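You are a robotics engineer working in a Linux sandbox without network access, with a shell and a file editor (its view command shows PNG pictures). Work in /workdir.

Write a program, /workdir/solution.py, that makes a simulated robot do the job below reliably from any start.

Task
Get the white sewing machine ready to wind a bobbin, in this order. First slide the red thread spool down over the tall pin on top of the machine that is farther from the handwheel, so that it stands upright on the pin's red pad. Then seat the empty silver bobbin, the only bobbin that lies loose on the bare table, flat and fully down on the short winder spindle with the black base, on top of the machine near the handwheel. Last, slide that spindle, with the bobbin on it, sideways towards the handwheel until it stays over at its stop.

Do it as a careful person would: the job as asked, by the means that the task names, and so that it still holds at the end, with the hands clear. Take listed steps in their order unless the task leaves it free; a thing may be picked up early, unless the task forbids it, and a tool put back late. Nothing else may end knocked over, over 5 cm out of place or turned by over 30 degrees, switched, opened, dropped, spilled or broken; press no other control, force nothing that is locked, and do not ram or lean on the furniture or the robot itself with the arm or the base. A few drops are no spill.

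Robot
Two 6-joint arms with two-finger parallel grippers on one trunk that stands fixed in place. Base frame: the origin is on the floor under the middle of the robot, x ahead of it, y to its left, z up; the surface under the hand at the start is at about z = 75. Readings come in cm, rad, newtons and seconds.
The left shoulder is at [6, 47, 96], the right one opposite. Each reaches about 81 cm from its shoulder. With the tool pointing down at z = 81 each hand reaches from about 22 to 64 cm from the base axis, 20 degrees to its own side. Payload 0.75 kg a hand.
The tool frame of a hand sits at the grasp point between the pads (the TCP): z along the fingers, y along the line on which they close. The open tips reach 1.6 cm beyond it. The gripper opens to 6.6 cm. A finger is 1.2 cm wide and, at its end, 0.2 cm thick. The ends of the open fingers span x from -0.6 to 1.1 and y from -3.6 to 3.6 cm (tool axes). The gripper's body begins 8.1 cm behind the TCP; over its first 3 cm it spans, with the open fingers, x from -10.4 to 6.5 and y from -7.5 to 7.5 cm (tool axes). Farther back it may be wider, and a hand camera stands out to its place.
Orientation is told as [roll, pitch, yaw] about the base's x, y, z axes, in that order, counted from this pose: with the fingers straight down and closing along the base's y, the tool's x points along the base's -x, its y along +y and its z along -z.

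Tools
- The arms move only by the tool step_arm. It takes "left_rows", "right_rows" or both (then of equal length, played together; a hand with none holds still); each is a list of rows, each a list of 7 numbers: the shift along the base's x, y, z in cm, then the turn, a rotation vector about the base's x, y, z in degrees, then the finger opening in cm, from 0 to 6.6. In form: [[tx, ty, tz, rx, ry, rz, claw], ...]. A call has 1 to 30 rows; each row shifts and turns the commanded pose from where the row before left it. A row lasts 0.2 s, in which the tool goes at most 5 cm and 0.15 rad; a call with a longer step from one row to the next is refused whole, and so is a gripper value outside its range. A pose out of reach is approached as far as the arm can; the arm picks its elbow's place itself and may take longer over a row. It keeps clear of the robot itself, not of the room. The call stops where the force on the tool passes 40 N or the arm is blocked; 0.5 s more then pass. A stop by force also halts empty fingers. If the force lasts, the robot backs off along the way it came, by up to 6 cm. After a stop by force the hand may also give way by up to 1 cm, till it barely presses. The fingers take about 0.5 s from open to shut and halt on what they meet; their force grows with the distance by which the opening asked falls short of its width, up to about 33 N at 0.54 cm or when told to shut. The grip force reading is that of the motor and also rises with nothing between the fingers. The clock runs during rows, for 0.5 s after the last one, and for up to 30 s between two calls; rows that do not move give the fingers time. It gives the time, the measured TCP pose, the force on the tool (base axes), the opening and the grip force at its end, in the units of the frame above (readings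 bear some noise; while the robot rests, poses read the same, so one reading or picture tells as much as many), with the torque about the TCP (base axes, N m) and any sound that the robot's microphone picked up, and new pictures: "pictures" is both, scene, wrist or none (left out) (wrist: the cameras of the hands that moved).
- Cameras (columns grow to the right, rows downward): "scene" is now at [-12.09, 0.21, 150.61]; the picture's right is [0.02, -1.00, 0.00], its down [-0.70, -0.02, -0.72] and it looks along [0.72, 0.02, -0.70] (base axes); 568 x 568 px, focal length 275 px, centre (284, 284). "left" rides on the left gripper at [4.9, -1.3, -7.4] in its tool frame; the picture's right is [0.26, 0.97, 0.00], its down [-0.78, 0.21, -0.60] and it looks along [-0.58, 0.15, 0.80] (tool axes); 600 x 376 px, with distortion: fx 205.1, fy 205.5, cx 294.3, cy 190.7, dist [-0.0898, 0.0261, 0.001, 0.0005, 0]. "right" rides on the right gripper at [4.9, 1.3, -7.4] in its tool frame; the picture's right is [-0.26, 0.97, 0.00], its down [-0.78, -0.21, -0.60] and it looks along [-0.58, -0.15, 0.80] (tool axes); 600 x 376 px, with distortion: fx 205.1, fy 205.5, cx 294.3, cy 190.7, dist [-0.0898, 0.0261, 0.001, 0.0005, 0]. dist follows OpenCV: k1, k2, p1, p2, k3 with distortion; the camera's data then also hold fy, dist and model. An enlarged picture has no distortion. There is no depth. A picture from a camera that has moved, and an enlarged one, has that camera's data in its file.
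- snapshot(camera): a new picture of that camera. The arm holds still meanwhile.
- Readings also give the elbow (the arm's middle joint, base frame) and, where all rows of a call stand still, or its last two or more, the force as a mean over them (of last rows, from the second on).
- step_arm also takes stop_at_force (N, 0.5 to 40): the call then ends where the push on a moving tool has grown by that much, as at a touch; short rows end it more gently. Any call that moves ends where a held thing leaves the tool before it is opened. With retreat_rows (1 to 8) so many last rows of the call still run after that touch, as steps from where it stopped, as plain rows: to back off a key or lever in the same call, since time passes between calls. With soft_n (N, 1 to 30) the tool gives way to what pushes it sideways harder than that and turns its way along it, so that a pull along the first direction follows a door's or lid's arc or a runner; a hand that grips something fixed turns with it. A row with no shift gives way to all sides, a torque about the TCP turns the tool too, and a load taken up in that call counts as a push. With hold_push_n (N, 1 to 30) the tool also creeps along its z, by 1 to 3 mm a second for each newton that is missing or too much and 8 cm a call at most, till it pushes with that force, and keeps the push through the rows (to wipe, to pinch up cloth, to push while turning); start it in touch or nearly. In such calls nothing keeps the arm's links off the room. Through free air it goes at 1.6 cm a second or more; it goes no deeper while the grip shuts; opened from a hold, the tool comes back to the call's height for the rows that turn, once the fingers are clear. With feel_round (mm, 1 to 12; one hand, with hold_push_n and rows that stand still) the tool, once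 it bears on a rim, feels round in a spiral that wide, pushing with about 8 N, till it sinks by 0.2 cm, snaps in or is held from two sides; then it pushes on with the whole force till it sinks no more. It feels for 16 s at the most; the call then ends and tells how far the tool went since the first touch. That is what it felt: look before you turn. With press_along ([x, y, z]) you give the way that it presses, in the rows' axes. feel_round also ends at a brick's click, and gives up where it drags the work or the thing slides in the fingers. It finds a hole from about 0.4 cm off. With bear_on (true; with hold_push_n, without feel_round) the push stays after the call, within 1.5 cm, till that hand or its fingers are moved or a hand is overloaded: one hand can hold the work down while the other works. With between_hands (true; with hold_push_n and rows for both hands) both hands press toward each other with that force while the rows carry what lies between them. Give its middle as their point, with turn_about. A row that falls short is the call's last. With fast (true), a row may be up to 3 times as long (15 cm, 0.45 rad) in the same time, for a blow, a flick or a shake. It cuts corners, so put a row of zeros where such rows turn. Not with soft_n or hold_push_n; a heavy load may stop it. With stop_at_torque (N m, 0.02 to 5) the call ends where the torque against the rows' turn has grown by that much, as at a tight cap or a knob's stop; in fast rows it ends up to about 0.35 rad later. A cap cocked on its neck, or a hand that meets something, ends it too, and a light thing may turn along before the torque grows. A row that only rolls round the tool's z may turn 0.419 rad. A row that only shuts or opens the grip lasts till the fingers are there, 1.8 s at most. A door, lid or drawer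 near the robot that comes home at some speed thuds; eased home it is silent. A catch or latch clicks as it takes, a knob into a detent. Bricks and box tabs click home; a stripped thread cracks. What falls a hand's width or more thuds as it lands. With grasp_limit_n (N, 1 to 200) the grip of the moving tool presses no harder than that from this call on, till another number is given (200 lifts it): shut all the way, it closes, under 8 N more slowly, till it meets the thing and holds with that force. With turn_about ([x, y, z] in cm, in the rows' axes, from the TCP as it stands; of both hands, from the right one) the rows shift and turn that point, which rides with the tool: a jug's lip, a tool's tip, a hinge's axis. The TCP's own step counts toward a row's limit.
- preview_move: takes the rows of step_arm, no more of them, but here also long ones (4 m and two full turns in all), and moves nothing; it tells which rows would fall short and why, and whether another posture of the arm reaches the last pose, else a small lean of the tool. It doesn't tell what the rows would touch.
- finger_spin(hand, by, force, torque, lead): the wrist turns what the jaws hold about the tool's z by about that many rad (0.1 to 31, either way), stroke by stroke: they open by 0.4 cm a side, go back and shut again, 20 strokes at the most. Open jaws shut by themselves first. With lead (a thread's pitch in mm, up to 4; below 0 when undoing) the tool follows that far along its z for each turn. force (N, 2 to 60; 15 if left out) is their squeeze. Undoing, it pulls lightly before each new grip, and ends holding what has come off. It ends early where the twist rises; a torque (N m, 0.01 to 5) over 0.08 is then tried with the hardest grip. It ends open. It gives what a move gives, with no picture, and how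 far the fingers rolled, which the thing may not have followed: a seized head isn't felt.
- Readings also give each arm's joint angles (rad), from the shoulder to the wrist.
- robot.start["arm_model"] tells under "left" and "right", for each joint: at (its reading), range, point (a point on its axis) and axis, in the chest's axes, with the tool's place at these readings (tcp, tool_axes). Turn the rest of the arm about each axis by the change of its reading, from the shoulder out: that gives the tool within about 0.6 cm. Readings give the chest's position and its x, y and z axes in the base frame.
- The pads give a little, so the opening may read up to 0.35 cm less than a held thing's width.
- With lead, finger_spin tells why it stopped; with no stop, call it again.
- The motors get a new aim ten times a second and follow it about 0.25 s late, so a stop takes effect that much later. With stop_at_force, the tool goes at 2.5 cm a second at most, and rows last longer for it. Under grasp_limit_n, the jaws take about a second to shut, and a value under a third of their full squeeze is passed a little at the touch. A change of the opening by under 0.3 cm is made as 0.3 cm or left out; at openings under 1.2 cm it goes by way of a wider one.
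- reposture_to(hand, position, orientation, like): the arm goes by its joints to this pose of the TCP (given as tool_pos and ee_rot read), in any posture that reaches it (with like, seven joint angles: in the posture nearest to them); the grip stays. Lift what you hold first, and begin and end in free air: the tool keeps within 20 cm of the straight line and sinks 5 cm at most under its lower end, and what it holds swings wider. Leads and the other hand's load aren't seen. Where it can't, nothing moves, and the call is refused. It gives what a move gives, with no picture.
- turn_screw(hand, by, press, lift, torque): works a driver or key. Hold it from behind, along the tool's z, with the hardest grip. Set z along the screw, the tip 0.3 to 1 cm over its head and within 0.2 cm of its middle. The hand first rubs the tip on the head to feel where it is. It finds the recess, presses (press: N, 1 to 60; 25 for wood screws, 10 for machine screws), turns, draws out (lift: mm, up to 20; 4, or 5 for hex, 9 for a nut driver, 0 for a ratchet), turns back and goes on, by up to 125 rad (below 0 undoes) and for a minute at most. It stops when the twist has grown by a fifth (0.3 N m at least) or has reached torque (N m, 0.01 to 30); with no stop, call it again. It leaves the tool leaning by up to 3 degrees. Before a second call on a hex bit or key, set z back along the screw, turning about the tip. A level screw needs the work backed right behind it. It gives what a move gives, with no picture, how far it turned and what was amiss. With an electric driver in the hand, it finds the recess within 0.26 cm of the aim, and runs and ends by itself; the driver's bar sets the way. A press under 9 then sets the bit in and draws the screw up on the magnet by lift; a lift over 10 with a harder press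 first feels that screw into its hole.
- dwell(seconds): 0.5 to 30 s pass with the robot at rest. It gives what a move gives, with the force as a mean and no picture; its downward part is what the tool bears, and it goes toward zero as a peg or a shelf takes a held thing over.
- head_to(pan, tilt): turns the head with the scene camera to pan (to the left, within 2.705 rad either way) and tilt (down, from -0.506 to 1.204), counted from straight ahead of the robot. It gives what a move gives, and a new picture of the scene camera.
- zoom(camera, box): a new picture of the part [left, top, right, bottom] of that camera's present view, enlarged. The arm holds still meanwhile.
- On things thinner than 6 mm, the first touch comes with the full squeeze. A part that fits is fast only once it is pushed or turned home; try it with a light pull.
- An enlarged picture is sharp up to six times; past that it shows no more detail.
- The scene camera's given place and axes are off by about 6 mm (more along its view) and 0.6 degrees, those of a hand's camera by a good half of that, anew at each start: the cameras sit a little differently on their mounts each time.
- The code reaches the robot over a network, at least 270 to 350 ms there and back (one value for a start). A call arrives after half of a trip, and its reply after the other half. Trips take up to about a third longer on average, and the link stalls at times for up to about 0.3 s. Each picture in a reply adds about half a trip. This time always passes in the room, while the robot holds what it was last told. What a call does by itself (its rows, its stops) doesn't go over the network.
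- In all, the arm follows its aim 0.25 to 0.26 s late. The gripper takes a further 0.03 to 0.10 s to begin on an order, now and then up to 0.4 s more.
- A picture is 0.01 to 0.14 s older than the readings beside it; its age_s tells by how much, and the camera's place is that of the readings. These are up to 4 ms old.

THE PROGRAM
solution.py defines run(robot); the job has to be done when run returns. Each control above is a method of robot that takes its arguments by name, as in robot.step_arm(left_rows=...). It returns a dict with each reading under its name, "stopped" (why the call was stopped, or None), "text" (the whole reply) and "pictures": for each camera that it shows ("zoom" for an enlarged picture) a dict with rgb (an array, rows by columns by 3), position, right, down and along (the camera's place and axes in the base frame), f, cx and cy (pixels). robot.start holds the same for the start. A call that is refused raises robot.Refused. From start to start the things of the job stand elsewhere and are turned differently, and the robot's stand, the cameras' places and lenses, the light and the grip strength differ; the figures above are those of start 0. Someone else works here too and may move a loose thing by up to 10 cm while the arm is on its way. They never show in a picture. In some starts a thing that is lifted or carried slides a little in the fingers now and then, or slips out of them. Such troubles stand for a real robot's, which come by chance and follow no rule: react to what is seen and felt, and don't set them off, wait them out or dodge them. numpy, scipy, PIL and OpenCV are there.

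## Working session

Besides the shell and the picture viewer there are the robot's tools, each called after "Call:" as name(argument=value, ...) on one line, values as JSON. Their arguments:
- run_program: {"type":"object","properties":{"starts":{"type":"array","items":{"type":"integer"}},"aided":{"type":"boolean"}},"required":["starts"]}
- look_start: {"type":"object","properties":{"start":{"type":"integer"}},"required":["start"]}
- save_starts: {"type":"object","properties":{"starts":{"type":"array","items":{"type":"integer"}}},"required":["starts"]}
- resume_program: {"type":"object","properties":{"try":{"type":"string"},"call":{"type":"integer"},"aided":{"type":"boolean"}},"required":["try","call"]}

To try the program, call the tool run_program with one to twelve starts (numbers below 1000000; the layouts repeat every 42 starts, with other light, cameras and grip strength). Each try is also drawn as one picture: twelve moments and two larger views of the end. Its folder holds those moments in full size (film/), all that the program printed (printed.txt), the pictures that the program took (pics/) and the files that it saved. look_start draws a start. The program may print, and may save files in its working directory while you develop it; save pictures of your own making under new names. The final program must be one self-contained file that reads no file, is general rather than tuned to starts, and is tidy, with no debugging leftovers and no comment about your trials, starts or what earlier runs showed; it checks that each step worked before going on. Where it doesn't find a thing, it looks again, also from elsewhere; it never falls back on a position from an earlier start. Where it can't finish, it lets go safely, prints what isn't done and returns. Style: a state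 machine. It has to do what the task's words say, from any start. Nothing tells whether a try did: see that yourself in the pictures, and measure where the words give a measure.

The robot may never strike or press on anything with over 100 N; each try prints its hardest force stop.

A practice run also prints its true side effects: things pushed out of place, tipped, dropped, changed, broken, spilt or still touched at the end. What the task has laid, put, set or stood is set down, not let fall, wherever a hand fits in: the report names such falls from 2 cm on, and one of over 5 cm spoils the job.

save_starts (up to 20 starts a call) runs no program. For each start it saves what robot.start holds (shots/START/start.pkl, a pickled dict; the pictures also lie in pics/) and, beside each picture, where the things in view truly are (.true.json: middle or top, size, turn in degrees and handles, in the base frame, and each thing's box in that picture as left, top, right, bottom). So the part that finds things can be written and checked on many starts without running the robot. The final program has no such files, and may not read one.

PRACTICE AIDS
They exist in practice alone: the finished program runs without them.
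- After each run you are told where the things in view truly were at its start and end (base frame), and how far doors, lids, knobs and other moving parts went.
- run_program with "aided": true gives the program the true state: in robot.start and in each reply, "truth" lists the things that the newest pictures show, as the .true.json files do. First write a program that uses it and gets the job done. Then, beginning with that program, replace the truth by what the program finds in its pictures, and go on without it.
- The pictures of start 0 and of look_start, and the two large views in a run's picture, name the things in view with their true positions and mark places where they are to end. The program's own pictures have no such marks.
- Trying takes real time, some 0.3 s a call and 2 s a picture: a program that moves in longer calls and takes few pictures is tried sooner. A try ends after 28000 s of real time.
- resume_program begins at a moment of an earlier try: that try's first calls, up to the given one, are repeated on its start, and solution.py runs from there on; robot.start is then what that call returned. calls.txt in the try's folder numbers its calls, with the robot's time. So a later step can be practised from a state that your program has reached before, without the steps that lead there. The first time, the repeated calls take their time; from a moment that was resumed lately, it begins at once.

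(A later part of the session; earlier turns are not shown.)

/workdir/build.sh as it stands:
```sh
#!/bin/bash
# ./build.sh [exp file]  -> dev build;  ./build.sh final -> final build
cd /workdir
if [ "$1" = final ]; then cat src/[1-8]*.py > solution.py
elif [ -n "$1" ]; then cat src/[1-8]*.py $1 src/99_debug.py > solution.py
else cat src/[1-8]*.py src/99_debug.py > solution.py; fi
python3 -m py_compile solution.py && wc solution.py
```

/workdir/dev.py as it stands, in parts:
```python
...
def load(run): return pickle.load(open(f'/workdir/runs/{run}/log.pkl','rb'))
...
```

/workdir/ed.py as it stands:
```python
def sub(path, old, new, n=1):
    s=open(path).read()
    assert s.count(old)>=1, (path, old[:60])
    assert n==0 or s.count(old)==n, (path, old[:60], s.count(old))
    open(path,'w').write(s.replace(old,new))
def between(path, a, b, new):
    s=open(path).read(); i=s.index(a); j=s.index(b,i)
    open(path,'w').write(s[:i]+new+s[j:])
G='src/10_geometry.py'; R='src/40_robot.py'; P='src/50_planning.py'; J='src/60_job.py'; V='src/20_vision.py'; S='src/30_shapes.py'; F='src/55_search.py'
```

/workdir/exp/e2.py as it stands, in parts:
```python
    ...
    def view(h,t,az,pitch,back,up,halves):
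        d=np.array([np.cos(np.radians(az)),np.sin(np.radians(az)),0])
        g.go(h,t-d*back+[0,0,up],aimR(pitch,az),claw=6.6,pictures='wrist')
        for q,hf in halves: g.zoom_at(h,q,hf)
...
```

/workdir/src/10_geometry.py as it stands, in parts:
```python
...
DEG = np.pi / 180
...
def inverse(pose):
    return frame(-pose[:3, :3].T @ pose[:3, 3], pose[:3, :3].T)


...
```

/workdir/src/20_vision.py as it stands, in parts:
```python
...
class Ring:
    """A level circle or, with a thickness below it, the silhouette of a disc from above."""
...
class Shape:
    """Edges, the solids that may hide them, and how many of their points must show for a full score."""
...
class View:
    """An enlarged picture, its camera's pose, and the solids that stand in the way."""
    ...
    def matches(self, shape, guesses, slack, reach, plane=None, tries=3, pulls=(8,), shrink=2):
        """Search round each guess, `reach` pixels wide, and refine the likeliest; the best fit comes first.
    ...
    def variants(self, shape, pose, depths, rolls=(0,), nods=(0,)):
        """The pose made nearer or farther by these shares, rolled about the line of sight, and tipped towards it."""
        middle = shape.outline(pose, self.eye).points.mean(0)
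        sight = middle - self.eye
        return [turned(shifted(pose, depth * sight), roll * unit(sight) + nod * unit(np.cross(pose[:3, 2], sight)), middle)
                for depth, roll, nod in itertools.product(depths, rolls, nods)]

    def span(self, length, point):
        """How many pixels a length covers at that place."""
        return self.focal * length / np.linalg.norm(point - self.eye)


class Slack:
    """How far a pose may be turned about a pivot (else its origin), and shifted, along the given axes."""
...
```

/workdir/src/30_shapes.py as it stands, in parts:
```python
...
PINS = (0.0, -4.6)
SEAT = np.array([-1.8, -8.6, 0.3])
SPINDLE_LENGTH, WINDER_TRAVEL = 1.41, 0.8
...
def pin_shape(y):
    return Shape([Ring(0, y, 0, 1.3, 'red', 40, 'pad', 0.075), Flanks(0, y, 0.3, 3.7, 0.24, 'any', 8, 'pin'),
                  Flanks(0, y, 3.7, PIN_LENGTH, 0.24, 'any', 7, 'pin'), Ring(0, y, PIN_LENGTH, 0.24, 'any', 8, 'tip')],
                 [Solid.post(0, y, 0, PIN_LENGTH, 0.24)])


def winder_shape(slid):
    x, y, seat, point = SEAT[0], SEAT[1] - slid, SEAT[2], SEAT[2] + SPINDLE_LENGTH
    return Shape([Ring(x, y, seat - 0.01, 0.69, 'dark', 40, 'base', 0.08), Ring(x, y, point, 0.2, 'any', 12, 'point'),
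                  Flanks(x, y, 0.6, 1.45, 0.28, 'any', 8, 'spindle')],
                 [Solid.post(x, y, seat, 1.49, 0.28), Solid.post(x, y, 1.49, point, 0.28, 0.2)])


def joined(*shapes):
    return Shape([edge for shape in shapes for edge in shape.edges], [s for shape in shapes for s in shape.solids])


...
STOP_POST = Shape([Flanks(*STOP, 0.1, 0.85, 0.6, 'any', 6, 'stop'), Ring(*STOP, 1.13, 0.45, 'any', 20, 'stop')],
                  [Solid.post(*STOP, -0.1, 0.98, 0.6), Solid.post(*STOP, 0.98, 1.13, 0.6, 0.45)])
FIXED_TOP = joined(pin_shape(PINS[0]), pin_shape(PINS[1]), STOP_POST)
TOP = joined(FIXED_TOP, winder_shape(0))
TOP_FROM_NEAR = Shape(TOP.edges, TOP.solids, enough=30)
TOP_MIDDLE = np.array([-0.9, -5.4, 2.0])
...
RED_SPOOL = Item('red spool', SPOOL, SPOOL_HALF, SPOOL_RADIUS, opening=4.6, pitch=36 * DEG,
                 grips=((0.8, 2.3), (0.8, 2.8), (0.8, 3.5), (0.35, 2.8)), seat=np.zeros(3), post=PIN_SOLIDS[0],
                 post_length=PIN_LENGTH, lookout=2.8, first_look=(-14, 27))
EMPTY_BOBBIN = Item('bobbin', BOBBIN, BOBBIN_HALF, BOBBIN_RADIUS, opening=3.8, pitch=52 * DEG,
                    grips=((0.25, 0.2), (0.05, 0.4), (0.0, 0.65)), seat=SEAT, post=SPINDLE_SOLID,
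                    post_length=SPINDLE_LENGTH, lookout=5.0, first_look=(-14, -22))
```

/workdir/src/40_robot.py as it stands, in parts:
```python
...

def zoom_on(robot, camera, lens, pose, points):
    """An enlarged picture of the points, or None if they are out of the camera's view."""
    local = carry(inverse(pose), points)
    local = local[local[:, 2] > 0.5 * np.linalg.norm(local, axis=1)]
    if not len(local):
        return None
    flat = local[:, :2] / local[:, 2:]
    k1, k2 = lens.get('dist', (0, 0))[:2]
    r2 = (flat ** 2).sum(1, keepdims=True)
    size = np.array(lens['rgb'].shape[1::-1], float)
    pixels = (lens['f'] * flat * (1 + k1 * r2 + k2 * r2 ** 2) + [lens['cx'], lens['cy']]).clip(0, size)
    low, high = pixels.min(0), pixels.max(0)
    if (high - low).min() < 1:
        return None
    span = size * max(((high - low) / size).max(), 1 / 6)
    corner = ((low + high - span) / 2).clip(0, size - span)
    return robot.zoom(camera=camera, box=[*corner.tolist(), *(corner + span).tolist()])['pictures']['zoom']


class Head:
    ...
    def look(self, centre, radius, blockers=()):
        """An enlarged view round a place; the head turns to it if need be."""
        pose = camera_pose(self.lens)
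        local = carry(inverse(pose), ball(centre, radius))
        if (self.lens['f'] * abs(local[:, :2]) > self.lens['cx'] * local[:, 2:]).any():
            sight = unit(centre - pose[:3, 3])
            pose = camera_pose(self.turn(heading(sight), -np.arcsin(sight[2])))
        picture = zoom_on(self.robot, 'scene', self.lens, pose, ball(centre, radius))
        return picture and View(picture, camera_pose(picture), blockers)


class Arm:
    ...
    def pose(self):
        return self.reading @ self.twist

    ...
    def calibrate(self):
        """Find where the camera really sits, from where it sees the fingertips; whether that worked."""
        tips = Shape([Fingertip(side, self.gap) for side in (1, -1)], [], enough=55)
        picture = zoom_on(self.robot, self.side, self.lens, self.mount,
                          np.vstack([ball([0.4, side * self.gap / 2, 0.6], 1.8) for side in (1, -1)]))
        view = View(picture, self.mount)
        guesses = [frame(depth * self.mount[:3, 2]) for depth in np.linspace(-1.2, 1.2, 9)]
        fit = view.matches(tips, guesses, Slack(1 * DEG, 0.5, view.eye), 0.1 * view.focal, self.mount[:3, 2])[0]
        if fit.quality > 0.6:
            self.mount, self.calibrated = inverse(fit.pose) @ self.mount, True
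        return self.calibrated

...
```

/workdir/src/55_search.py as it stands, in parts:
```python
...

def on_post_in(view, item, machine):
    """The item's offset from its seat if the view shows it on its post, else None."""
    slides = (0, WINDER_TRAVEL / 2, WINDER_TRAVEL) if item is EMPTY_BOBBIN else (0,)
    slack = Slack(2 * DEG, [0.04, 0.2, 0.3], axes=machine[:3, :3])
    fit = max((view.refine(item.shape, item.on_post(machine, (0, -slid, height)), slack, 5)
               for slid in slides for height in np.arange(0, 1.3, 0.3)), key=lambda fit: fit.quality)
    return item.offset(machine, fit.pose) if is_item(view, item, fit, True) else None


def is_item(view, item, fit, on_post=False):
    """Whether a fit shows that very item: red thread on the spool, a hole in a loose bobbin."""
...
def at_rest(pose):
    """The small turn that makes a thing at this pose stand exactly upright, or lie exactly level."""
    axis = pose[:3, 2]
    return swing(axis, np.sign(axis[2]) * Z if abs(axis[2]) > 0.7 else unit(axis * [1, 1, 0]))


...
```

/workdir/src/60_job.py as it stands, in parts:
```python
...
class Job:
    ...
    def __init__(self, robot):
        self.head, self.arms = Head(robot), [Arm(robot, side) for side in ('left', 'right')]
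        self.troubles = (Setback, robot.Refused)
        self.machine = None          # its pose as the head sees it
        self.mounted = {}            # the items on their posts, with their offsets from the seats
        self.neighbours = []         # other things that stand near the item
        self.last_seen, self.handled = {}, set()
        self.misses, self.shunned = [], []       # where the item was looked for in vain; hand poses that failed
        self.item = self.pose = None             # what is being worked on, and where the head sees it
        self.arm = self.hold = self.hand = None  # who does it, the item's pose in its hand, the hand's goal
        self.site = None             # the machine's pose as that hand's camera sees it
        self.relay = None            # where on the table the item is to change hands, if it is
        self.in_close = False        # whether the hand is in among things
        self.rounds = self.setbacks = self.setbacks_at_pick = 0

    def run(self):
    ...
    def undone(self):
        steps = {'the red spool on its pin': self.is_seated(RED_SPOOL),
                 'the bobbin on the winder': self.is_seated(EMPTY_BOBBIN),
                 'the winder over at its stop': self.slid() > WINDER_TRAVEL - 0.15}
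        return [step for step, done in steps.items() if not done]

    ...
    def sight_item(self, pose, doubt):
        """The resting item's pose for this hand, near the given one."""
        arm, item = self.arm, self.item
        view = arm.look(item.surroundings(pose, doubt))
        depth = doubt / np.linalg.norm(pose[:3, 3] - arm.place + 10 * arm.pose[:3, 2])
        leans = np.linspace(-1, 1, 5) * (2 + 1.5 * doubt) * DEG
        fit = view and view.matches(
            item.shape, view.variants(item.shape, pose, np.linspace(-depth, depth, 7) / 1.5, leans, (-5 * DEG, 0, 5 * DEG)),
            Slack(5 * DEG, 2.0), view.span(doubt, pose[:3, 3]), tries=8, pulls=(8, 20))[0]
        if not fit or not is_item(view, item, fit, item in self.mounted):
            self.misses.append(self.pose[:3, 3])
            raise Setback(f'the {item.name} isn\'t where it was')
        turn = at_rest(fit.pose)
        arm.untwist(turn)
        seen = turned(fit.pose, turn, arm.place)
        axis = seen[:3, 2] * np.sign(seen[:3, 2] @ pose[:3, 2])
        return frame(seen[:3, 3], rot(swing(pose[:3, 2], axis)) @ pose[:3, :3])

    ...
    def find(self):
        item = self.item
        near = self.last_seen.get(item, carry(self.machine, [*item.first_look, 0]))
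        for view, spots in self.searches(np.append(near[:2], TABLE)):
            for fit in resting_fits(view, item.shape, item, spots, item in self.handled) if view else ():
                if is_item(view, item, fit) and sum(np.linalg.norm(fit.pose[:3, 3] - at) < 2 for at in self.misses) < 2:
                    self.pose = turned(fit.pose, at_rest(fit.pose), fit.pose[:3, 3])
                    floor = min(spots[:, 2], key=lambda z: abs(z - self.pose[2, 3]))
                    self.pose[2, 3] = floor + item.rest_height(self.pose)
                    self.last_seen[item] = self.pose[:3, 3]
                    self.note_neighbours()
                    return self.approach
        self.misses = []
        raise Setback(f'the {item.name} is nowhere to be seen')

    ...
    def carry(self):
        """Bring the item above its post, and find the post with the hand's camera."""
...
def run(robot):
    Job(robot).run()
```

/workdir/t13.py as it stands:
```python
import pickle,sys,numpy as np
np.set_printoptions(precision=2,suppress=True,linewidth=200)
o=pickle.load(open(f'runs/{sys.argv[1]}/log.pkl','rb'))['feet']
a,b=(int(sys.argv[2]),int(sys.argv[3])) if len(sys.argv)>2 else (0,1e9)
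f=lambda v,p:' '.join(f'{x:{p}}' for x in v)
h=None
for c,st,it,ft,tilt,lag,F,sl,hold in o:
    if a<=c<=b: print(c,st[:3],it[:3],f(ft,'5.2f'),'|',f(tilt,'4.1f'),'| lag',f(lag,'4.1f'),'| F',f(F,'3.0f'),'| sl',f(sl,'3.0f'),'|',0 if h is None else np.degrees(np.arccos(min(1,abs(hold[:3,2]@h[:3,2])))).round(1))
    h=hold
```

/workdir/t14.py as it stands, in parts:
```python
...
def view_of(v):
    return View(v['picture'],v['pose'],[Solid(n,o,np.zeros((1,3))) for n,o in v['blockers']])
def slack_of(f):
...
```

```bash
cd /workdir && python3 - <<'EOF'
from ed import *
between(R,'def zoom_on(','    k1, k2 = lens',
'''def zoom_on(robot, camera, lens, pose, points):
    """An enlarged picture of those of the points that the camera has in view."""
    local = carry(inverse(pose), points)
    ahead = local[local[:, 2] > 0.5 * np.linalg.norm(local, axis=1)]
    flat = ahead[:, :2] / ahead[:, 2:] if len(ahead) else np.zeros((1, 2))
''')
sub(R,'''    if (high - low).min() < 1:
        return None
''','')
sub(R,'return picture and View(','return View(',2)
sub(J,'fit = view and view.matches(','fit = view.matches(')
sub(J,'if not fit or not is_item(','if not is_item(')
sub(J,' item in self.handled) if view else ():',' item in self.handled):')
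sub(J,'self.troubles = (Setback, robot.Refused)','self.troubles = (Setback, robot.Refused, ValueError)')
between(S,'def winder_shape(slid):','    return Shape([Ring(x, y, seat - 0.01','''def winder_shape():
    (x, y, seat), point = SEAT, SEAT[2] + SPINDLE_LENGTH
''')
sub(S,'''FIXED_TOP = joined(pin_shape(PINS[0]), pin_shape(PINS[1]), STOP_POST)
TOP = joined(FIXED_TOP, winder_shape(0))
''','''TOP = joined(pin_shape(PINS[0]), pin_shape(PINS[1]), STOP_POST, winder_shape())
''')
EOF
cat t14.py; python3 t13.py 028_start102 | head -70; ls runs | tail -3
```

```text
from dev import *
import time
def view_of(v):
    return View(v['picture'],v['pose'],[Solid(n,o,np.zeros((1,3))) for n,o in v['blockers']])
def slack_of(f):
    s=Slack(1,1); s.pivot,s.stiffness=f['prior']; return s
if __name__=='__main__':
    V=load('023_start7')['views']; v=V[14]; view=view_of(v)
    for f in v['fits']:
        g=view.refine(TOP,f['guess'],slack_of(f),(32,20,12,8,5,3,2,2))
        print(round(f['quality'],2),round(g.quality,2),g.pose[:3,3],rotvec(g.pose[:3,:3])/DEG, f['guess'][:3,3],rotvec(f['guess'][:3,:3])/DEG)
    M=start_truth(7)[0]; print(M[:3,3],rotvec(M[:3,:3])/DEG)
    for f in V[0:4]:
        for x in f['fits'][:2]: print(round(x['quality'],2),x['pose'][:3,3],rotvec(x['pose'][:3,:3])/DEG)
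29 thr red -14.34  0.16  2.73 |  1.0 -2.3 | lag -0.1  0.2 -0.6 | F -10   6  -3 | sl  -0  14  -4 | 0
31 thr red -3.66 -0.01  1.95 |  0.5 -0.7 | lag -0.1 -0.1 -0.7 | F -17   7  -6 | sl  -2  15  -6 | 0.4
33 thr red  0.02 -0.23  1.16 |  0.4 -5.4 | lag -0.1 -0.3 -0.9 | F -19   9  -7 | sl   1  15  -6 | 0.3
35 thr red -0.02 -0.20  1.18 |  0.6 -5.5 | lag  0.1 -0.3 -0.8 | F   3  -1   4 | sl  -0   9   4 | 0.1
37 thr red -0.06 -0.11  0.87 |  1.3 -5.6 | lag  0.1 -0.3 -0.8 | F   6  -3   5 | sl  -2   6   5 | 0.3
39 thr red -0.09 -0.14  0.31 |  1.0 -5.3 | lag  0.2 -0.3 -1.1 | F   8  -5   6 | sl  -3   4   6 | 0.1
41 thr red -0.09 -0.14  0.08 |  0.9 -5.5 | lag  0.2 -0.3 -1.2 | F  12  -7   8 | sl  -4   2   8 | 0.1
43 thr red -0.05 -0.15  0.09 |  1.0 -5.4 | lag  0.2 -0.3 -1.0 | F  14  -8  10 | sl  -5   6  10 | 0.4
45 thr red -0.06 -0.16  0.08 |  1.0 -5.0 | lag  0.2 -0.4 -1.0 | F   5  -3   3 | sl  -2   1   3 | 0.3
47 thr red -0.02 -0.15  0.05 |  1.0 -4.9 | lag  0.1 -0.5 -1.0 | F   4  -4   4 | sl  -5   6   4 | 0.1
49 thr red  0.02 -0.14  0.05 |  1.0 -4.7 | lag  0.1 -0.6 -0.9 | F   9  -7   7 | sl  -6   5   7 | 0.1
51 thr red -0.04 -0.14  0.07 |  1.1 -5.2 | lag  0.1 -0.6 -0.9 | F   8  -8   7 | sl  -8   6   7 | 0.6
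53 thr red  0.00 -0.13  0.05 |  1.1 -5.2 | lag  0.1 -0.7 -0.8 | F  14 -10  11 | sl  -8   6  11 | 0.1
55 thr red -0.06 -0.11  0.07 |  1.3 -4.7 | lag  0.1 -0.8 -0.8 | F   5  -6   5 | sl  -8   4   5 | 0.4
57 thr red -0.12 -0.07  0.03 |  1.5 -4.6 | lag  0.0 -0.9 -0.7 | F   4  -4   5 | sl  -4   7   5 | 0.3
59 thr red -0.07 -0.04  0.01 |  1.6 -4.9 | lag -0.0 -0.9 -0.5 | F   3  -4   5 | sl  -6  10   5 | 0.4
61 thr red -0.09 -0.04  0.04 |  1.5 -5.3 | lag -0.1 -0.9 -0.3 | F  11 -10  12 | sl  -9  13  12 | 0.1
63 thr red -0.06 -0.04  0.02 |  1.3 -5.3 | lag -0.1 -1.0 -0.3 | F  10 -10  10 | sl -11  11  11 | 0.2
65 thr red -0.13 -0.05  0.01 |  1.5 -5.3 | lag -0.1 -1.1 -0.2 | F  11 -11  11 | sl -12  12  12 | 0.5
67 thr red -0.23 -0.00  0.04 |  2.1 -5.4 | lag -0.2 -1.2 -0.2 | F  14 -12  13 | sl -11  12  13 | 0.3
69 thr red -0.26  0.02 -0.32 |  3.1 -4.4 | lag -0.3 -1.2 -0.6 | F -14   2  -2 | sl  -8  15  -2 | 0.8
71 low red -0.21  0.00 -0.32 |  3.4 -3.9 | lag -0.2 -0.8 -0.4 | F  -1  -3   5 | sl  -6  16   5 | 0.5
73 low red -0.10  0.00 -0.88 |  1.3 -1.0 | lag  0.3 -1.0 -2.3 | F  15 -12   4 | sl -10 -16   5 | 1.2
74 low red -0.01  0.06 -1.94 | -0.2  0.0 | lag  0.3 -0.7 -2.4 | F  10  -7   0 | sl  -4 -16   2 | 0.0
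75 low red -0.15  0.11 -3.07 |  0.3 -0.3 | lag -0.1 -0.2 -0.2 | F  -2   1   3 | sl  -0  12   2 | 0.0
76 low red -0.06  0.11 -4.51 |  0.5 -0.4 | lag -0.2 -0.2 -0.2 | F   1  -2   6 | sl  -3  15   6 | 0.0
77 low red  0.08 -0.03 -4.81 | -0.1  0.2 | lag -0.2 -0.2  0.1 | F  -3  -0   7 | sl  -3  24   6 | 0.0
78 low red  0.12 -0.02 -4.89 | -0.4  0.2 | lag -0.1 -0.2  0.3 | F   3  -4   8 | sl  -6  19   9 | 0.0
79 low red  0.08 -0.00 -4.88 | -0.4  0.1 | lag  0.0  0.1  0.6 | F   6  -3   9 | sl   0  18  10 | 0.0
80 low red  0.05 -0.00 -4.88 | -0.4  0.2 | lag  0.1  0.2  1.0 | F   6  -2   9 | sl   0  19  10 | 0.0
81 low red -0.02  0.03 -4.91 | -0.2  0.2 | lag  0.1  0.3  1.3 | F   3   2   7 | sl   7  19   7 | 0.0
120 thr bob -0.75 -1.08  3.70 |  4.2  1.2 | lag -0.2 -0.2 -0.4 | F -12  14  -7 | sl   2  15  -4 | 27.2
122 thr bob -0.16 -0.11  2.26 |  0.5  0.4 | lag  0.2 -0.7 -2.1 | F  14 -19   7 | sl   2 -23   5 | 0.1
124 thr bob -0.03  0.08  1.70 |  0.1 -5.3 | lag -0.0  0.2 -0.4 | F -12  18  -9 | sl  -3  12  -8 | 0.1
126 thr bob  0.01 -0.12  1.52 | -0.1 -5.3 | lag  0.0  0.1 -0.3 | F  -4   7  -0 | sl  -1  14   1 | 0.1
128 thr bob  0.01 -0.14  1.00 | -0.0 -5.2 | lag  0.1 -0.0 -0.6 | F   5  -6   7 | sl  -1   8   7 | 0.1
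130 thr bob  0.02 -0.16  0.60 |  0.0 -5.3 | lag  0.1 -0.1 -0.7 | F   6  -8   7 | sl  -0   2   6 | 0.1
132 thr bob -0.11 -0.17  0.11 |  0.4 -5.5 | lag  0.0 -0.2 -0.9 | F   6  -9   6 | sl   2  -1   6 | 0.0
134 thr bob -0.08 -0.22  0.06 |  0.4 -5.5 | lag  0.0 -0.2 -0.8 | F   5  -8   7 | sl   1   3   7 | 0.0
136 thr bob  0.05 -0.17 -0.04 | -0.1 -5.5 | lag  0.1 -0.2 -0.7 | F   9 -15  11 | sl   4   4  11 | 0.0
138 thr bob  0.04 -0.17 -0.04 | -0.1 -5.4 | lag  0.1 -0.2 -0.5 | F   6  -9   8 | sl   2   5   8 | 0.0
140 thr bob  0.04 -0.17 -0.02 | -0.3 -5.2 | lag  0.1 -0.2 -0.3 | F   9 -14  13 | sl   3  10  13 | 0.0
142 thr bob  0.05 -0.17 -0.03 | -0.3 -5.2 | lag  0.1 -0.3 -0.3 | F   7  -9   8 | sl   0   3   8 | 0.0
144 thr bob  0.07 -0.15 -0.05 | -0.4 -5.3 | lag  0.2 -0.4 -0.2 | F   8 -13  10 | sl   2   4  10 | 0.0
146 thr bob  0.01 -0.10 -0.03 | -0.3 -5.4 | lag  0.1 -0.5 -0.2 | F   0  -1   2 | sl   1   4   2 | 0.0
148 thr bob -0.01  0.01 -0.24 | -0.0 -5.6 | lag  0.2 -0.4 -0.3 | F   9 -12   7 | sl   1  -3   8 | 0.0
150 low bob -0.04  0.02 -0.63 | -0.1 -5.6 | lag  0.2 -0.4 -0.5 | F  14 -17  10 | sl  -0  -8  10 | 0.1
152 low bob  0.05 -0.00 -1.42 |  1.0 -0.8 | lag  0.2 -0.6 -1.5 | F  13 -19   7 | sl   3 -18   8 | 0.0
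153 low bob -0.03 -0.02 -1.43 | -0.2  0.3 | lag  0.2 -0.6 -1.1 | F  15 -20   8 | sl   1 -17  10 | 0.0
154 low bob -0.02 -0.03 -1.45 | -0.4  0.3 | lag  0.1 -0.2  0.9 | F   3  -4  10 | sl  -1  20  10 | 0.0
028_start109
028_start111
028_start114
```

```bash
cd /workdir && cat > t20.py <<'EOF'
from t14 import *
import os
from multiprocessing import Pool
def search(view,item,pose,doubt):
    depth=doubt/np.linalg.norm(pose[:3,3]-view.eye); leans=np.linspace(-1,1,5)*(2+1.5*doubt)*DEG
    return view.matches(item.shape,view.variants(item.shape,pose,np.linspace(-depth,depth,7)/1.5,leans,(-5*DEG,0,5*DEG)),Slack(5*DEG,2.0),view.span(doubt,pose[:3,3]),tries=8,pulls=(8,20))[0]
def one(run):
    L=load(run); ev=L['events']; out=[]
    for i,v in enumerate(L['views']):
        st=[e for e in ev if e[1]<=i][-1]
        if st[2]!='grasp' or not v['fits'] or v['fits'][0]['prior'][0] is not None: continue
        item=RED_SPOOL if st[3]=='red spool' else EMPTY_BOBBIN
        view=view_of(v); pose=v['fits'][0]['guess']
        first=i==st[1]; doubt=4.5 if first else 0.8
        t=time.time(); old=search(view,item,pose,doubt); fit=max(old,search(view,item,old.pose,0.8),key=lambda f:f.quality)
        out.append((run[4:],i,item.name[:3],first,round(float(old.quality),2),round(float(fit.quality),2),round(np.linalg.norm(at_rest(old.pose))/DEG,1),round(np.linalg.norm(at_rest(fit.pose))/DEG,1),round(float(np.linalg.norm((fit.pose-old.pose)[:3,3])),2),round(time.time()-t,1)))
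    return out
with Pool(2) as p: R=sum(p.map(one,[r for r in sorted(os.listdir('runs')) if r[:3] in ('027','028')]),[])
print(len(R),'time',np.mean([r[-1] for r in R]),max(r[-1] for r in R))
for r in R:
    if abs(r[5]-r[4])>0.04 or r[5]<0.6: print(*r)
EOF
time python3 t20.py
```

```text
360 time 0.8541666666666666 1.1
start15 8 red False 0.55 0.75 0.7 0.1 0.42 0.9
start26 15 red False 0.64 0.76 0.2 0.4 0.25 0.9
start36 31 bob False 0.31 0.31 1.9 1.9 0.02 0.8
start39 33 bob False 0.23 0.25 2.4 6.6 1.29 0.8
start101 9 red False 0.69 0.74 0.5 0.4 0.06 1.1
start102 44 bob False 0.27 0.29 8.0 13.4 1.24 0.8
start104 12 red False 0.55 0.74 6.3 6.9 0.2 1.0
start104 18 red False 0.58 0.77 4.1 5.4 0.33 1.0
start104 19 red False 0.58 0.78 5.6 6.0 0.22 1.0
real	2m42.970s
user	5m10.287s
sys	0m1.200s
```

```bash
cd /workdir && python3 - <<'EOF'
from ed import *
between(J,"        depth = doubt / np.linalg.norm(pose[:3, 3] - arm.place","        if not is_item(view, item, fit, item in self.mounted)",
'''        fit = item_in(view, item, pose, doubt)
        fit = max(fit, item_in(view, item, fit.pose, 0.8), key=lambda fit: fit.quality)
''')
sub(F,'''def on_post_in(''','''def item_in(view, item, guess, doubt):
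    """The fit of an item in a hand's view, for a guess that is `doubt` cm off at the most."""
    depth = doubt / np.linalg.norm(guess[:3, 3] - view.eye) / 1.5
    guesses = view.variants(item.shape, guess, np.linspace(-depth, depth, 7),
                            np.linspace(-1, 1, 5) * (2 + 1.5 * doubt) * DEG, (-5 * DEG, 0, 5 * DEG))
    return view.matches(item.shape, guesses, Slack(5 * DEG, 2.0), view.span(doubt, guess[:3, 3]), tries=8, pulls=(8, 20))[0]


def on_post_in(''')
EOF
./build.sh
```

```text
 1540  9303 75368 solution.py
```

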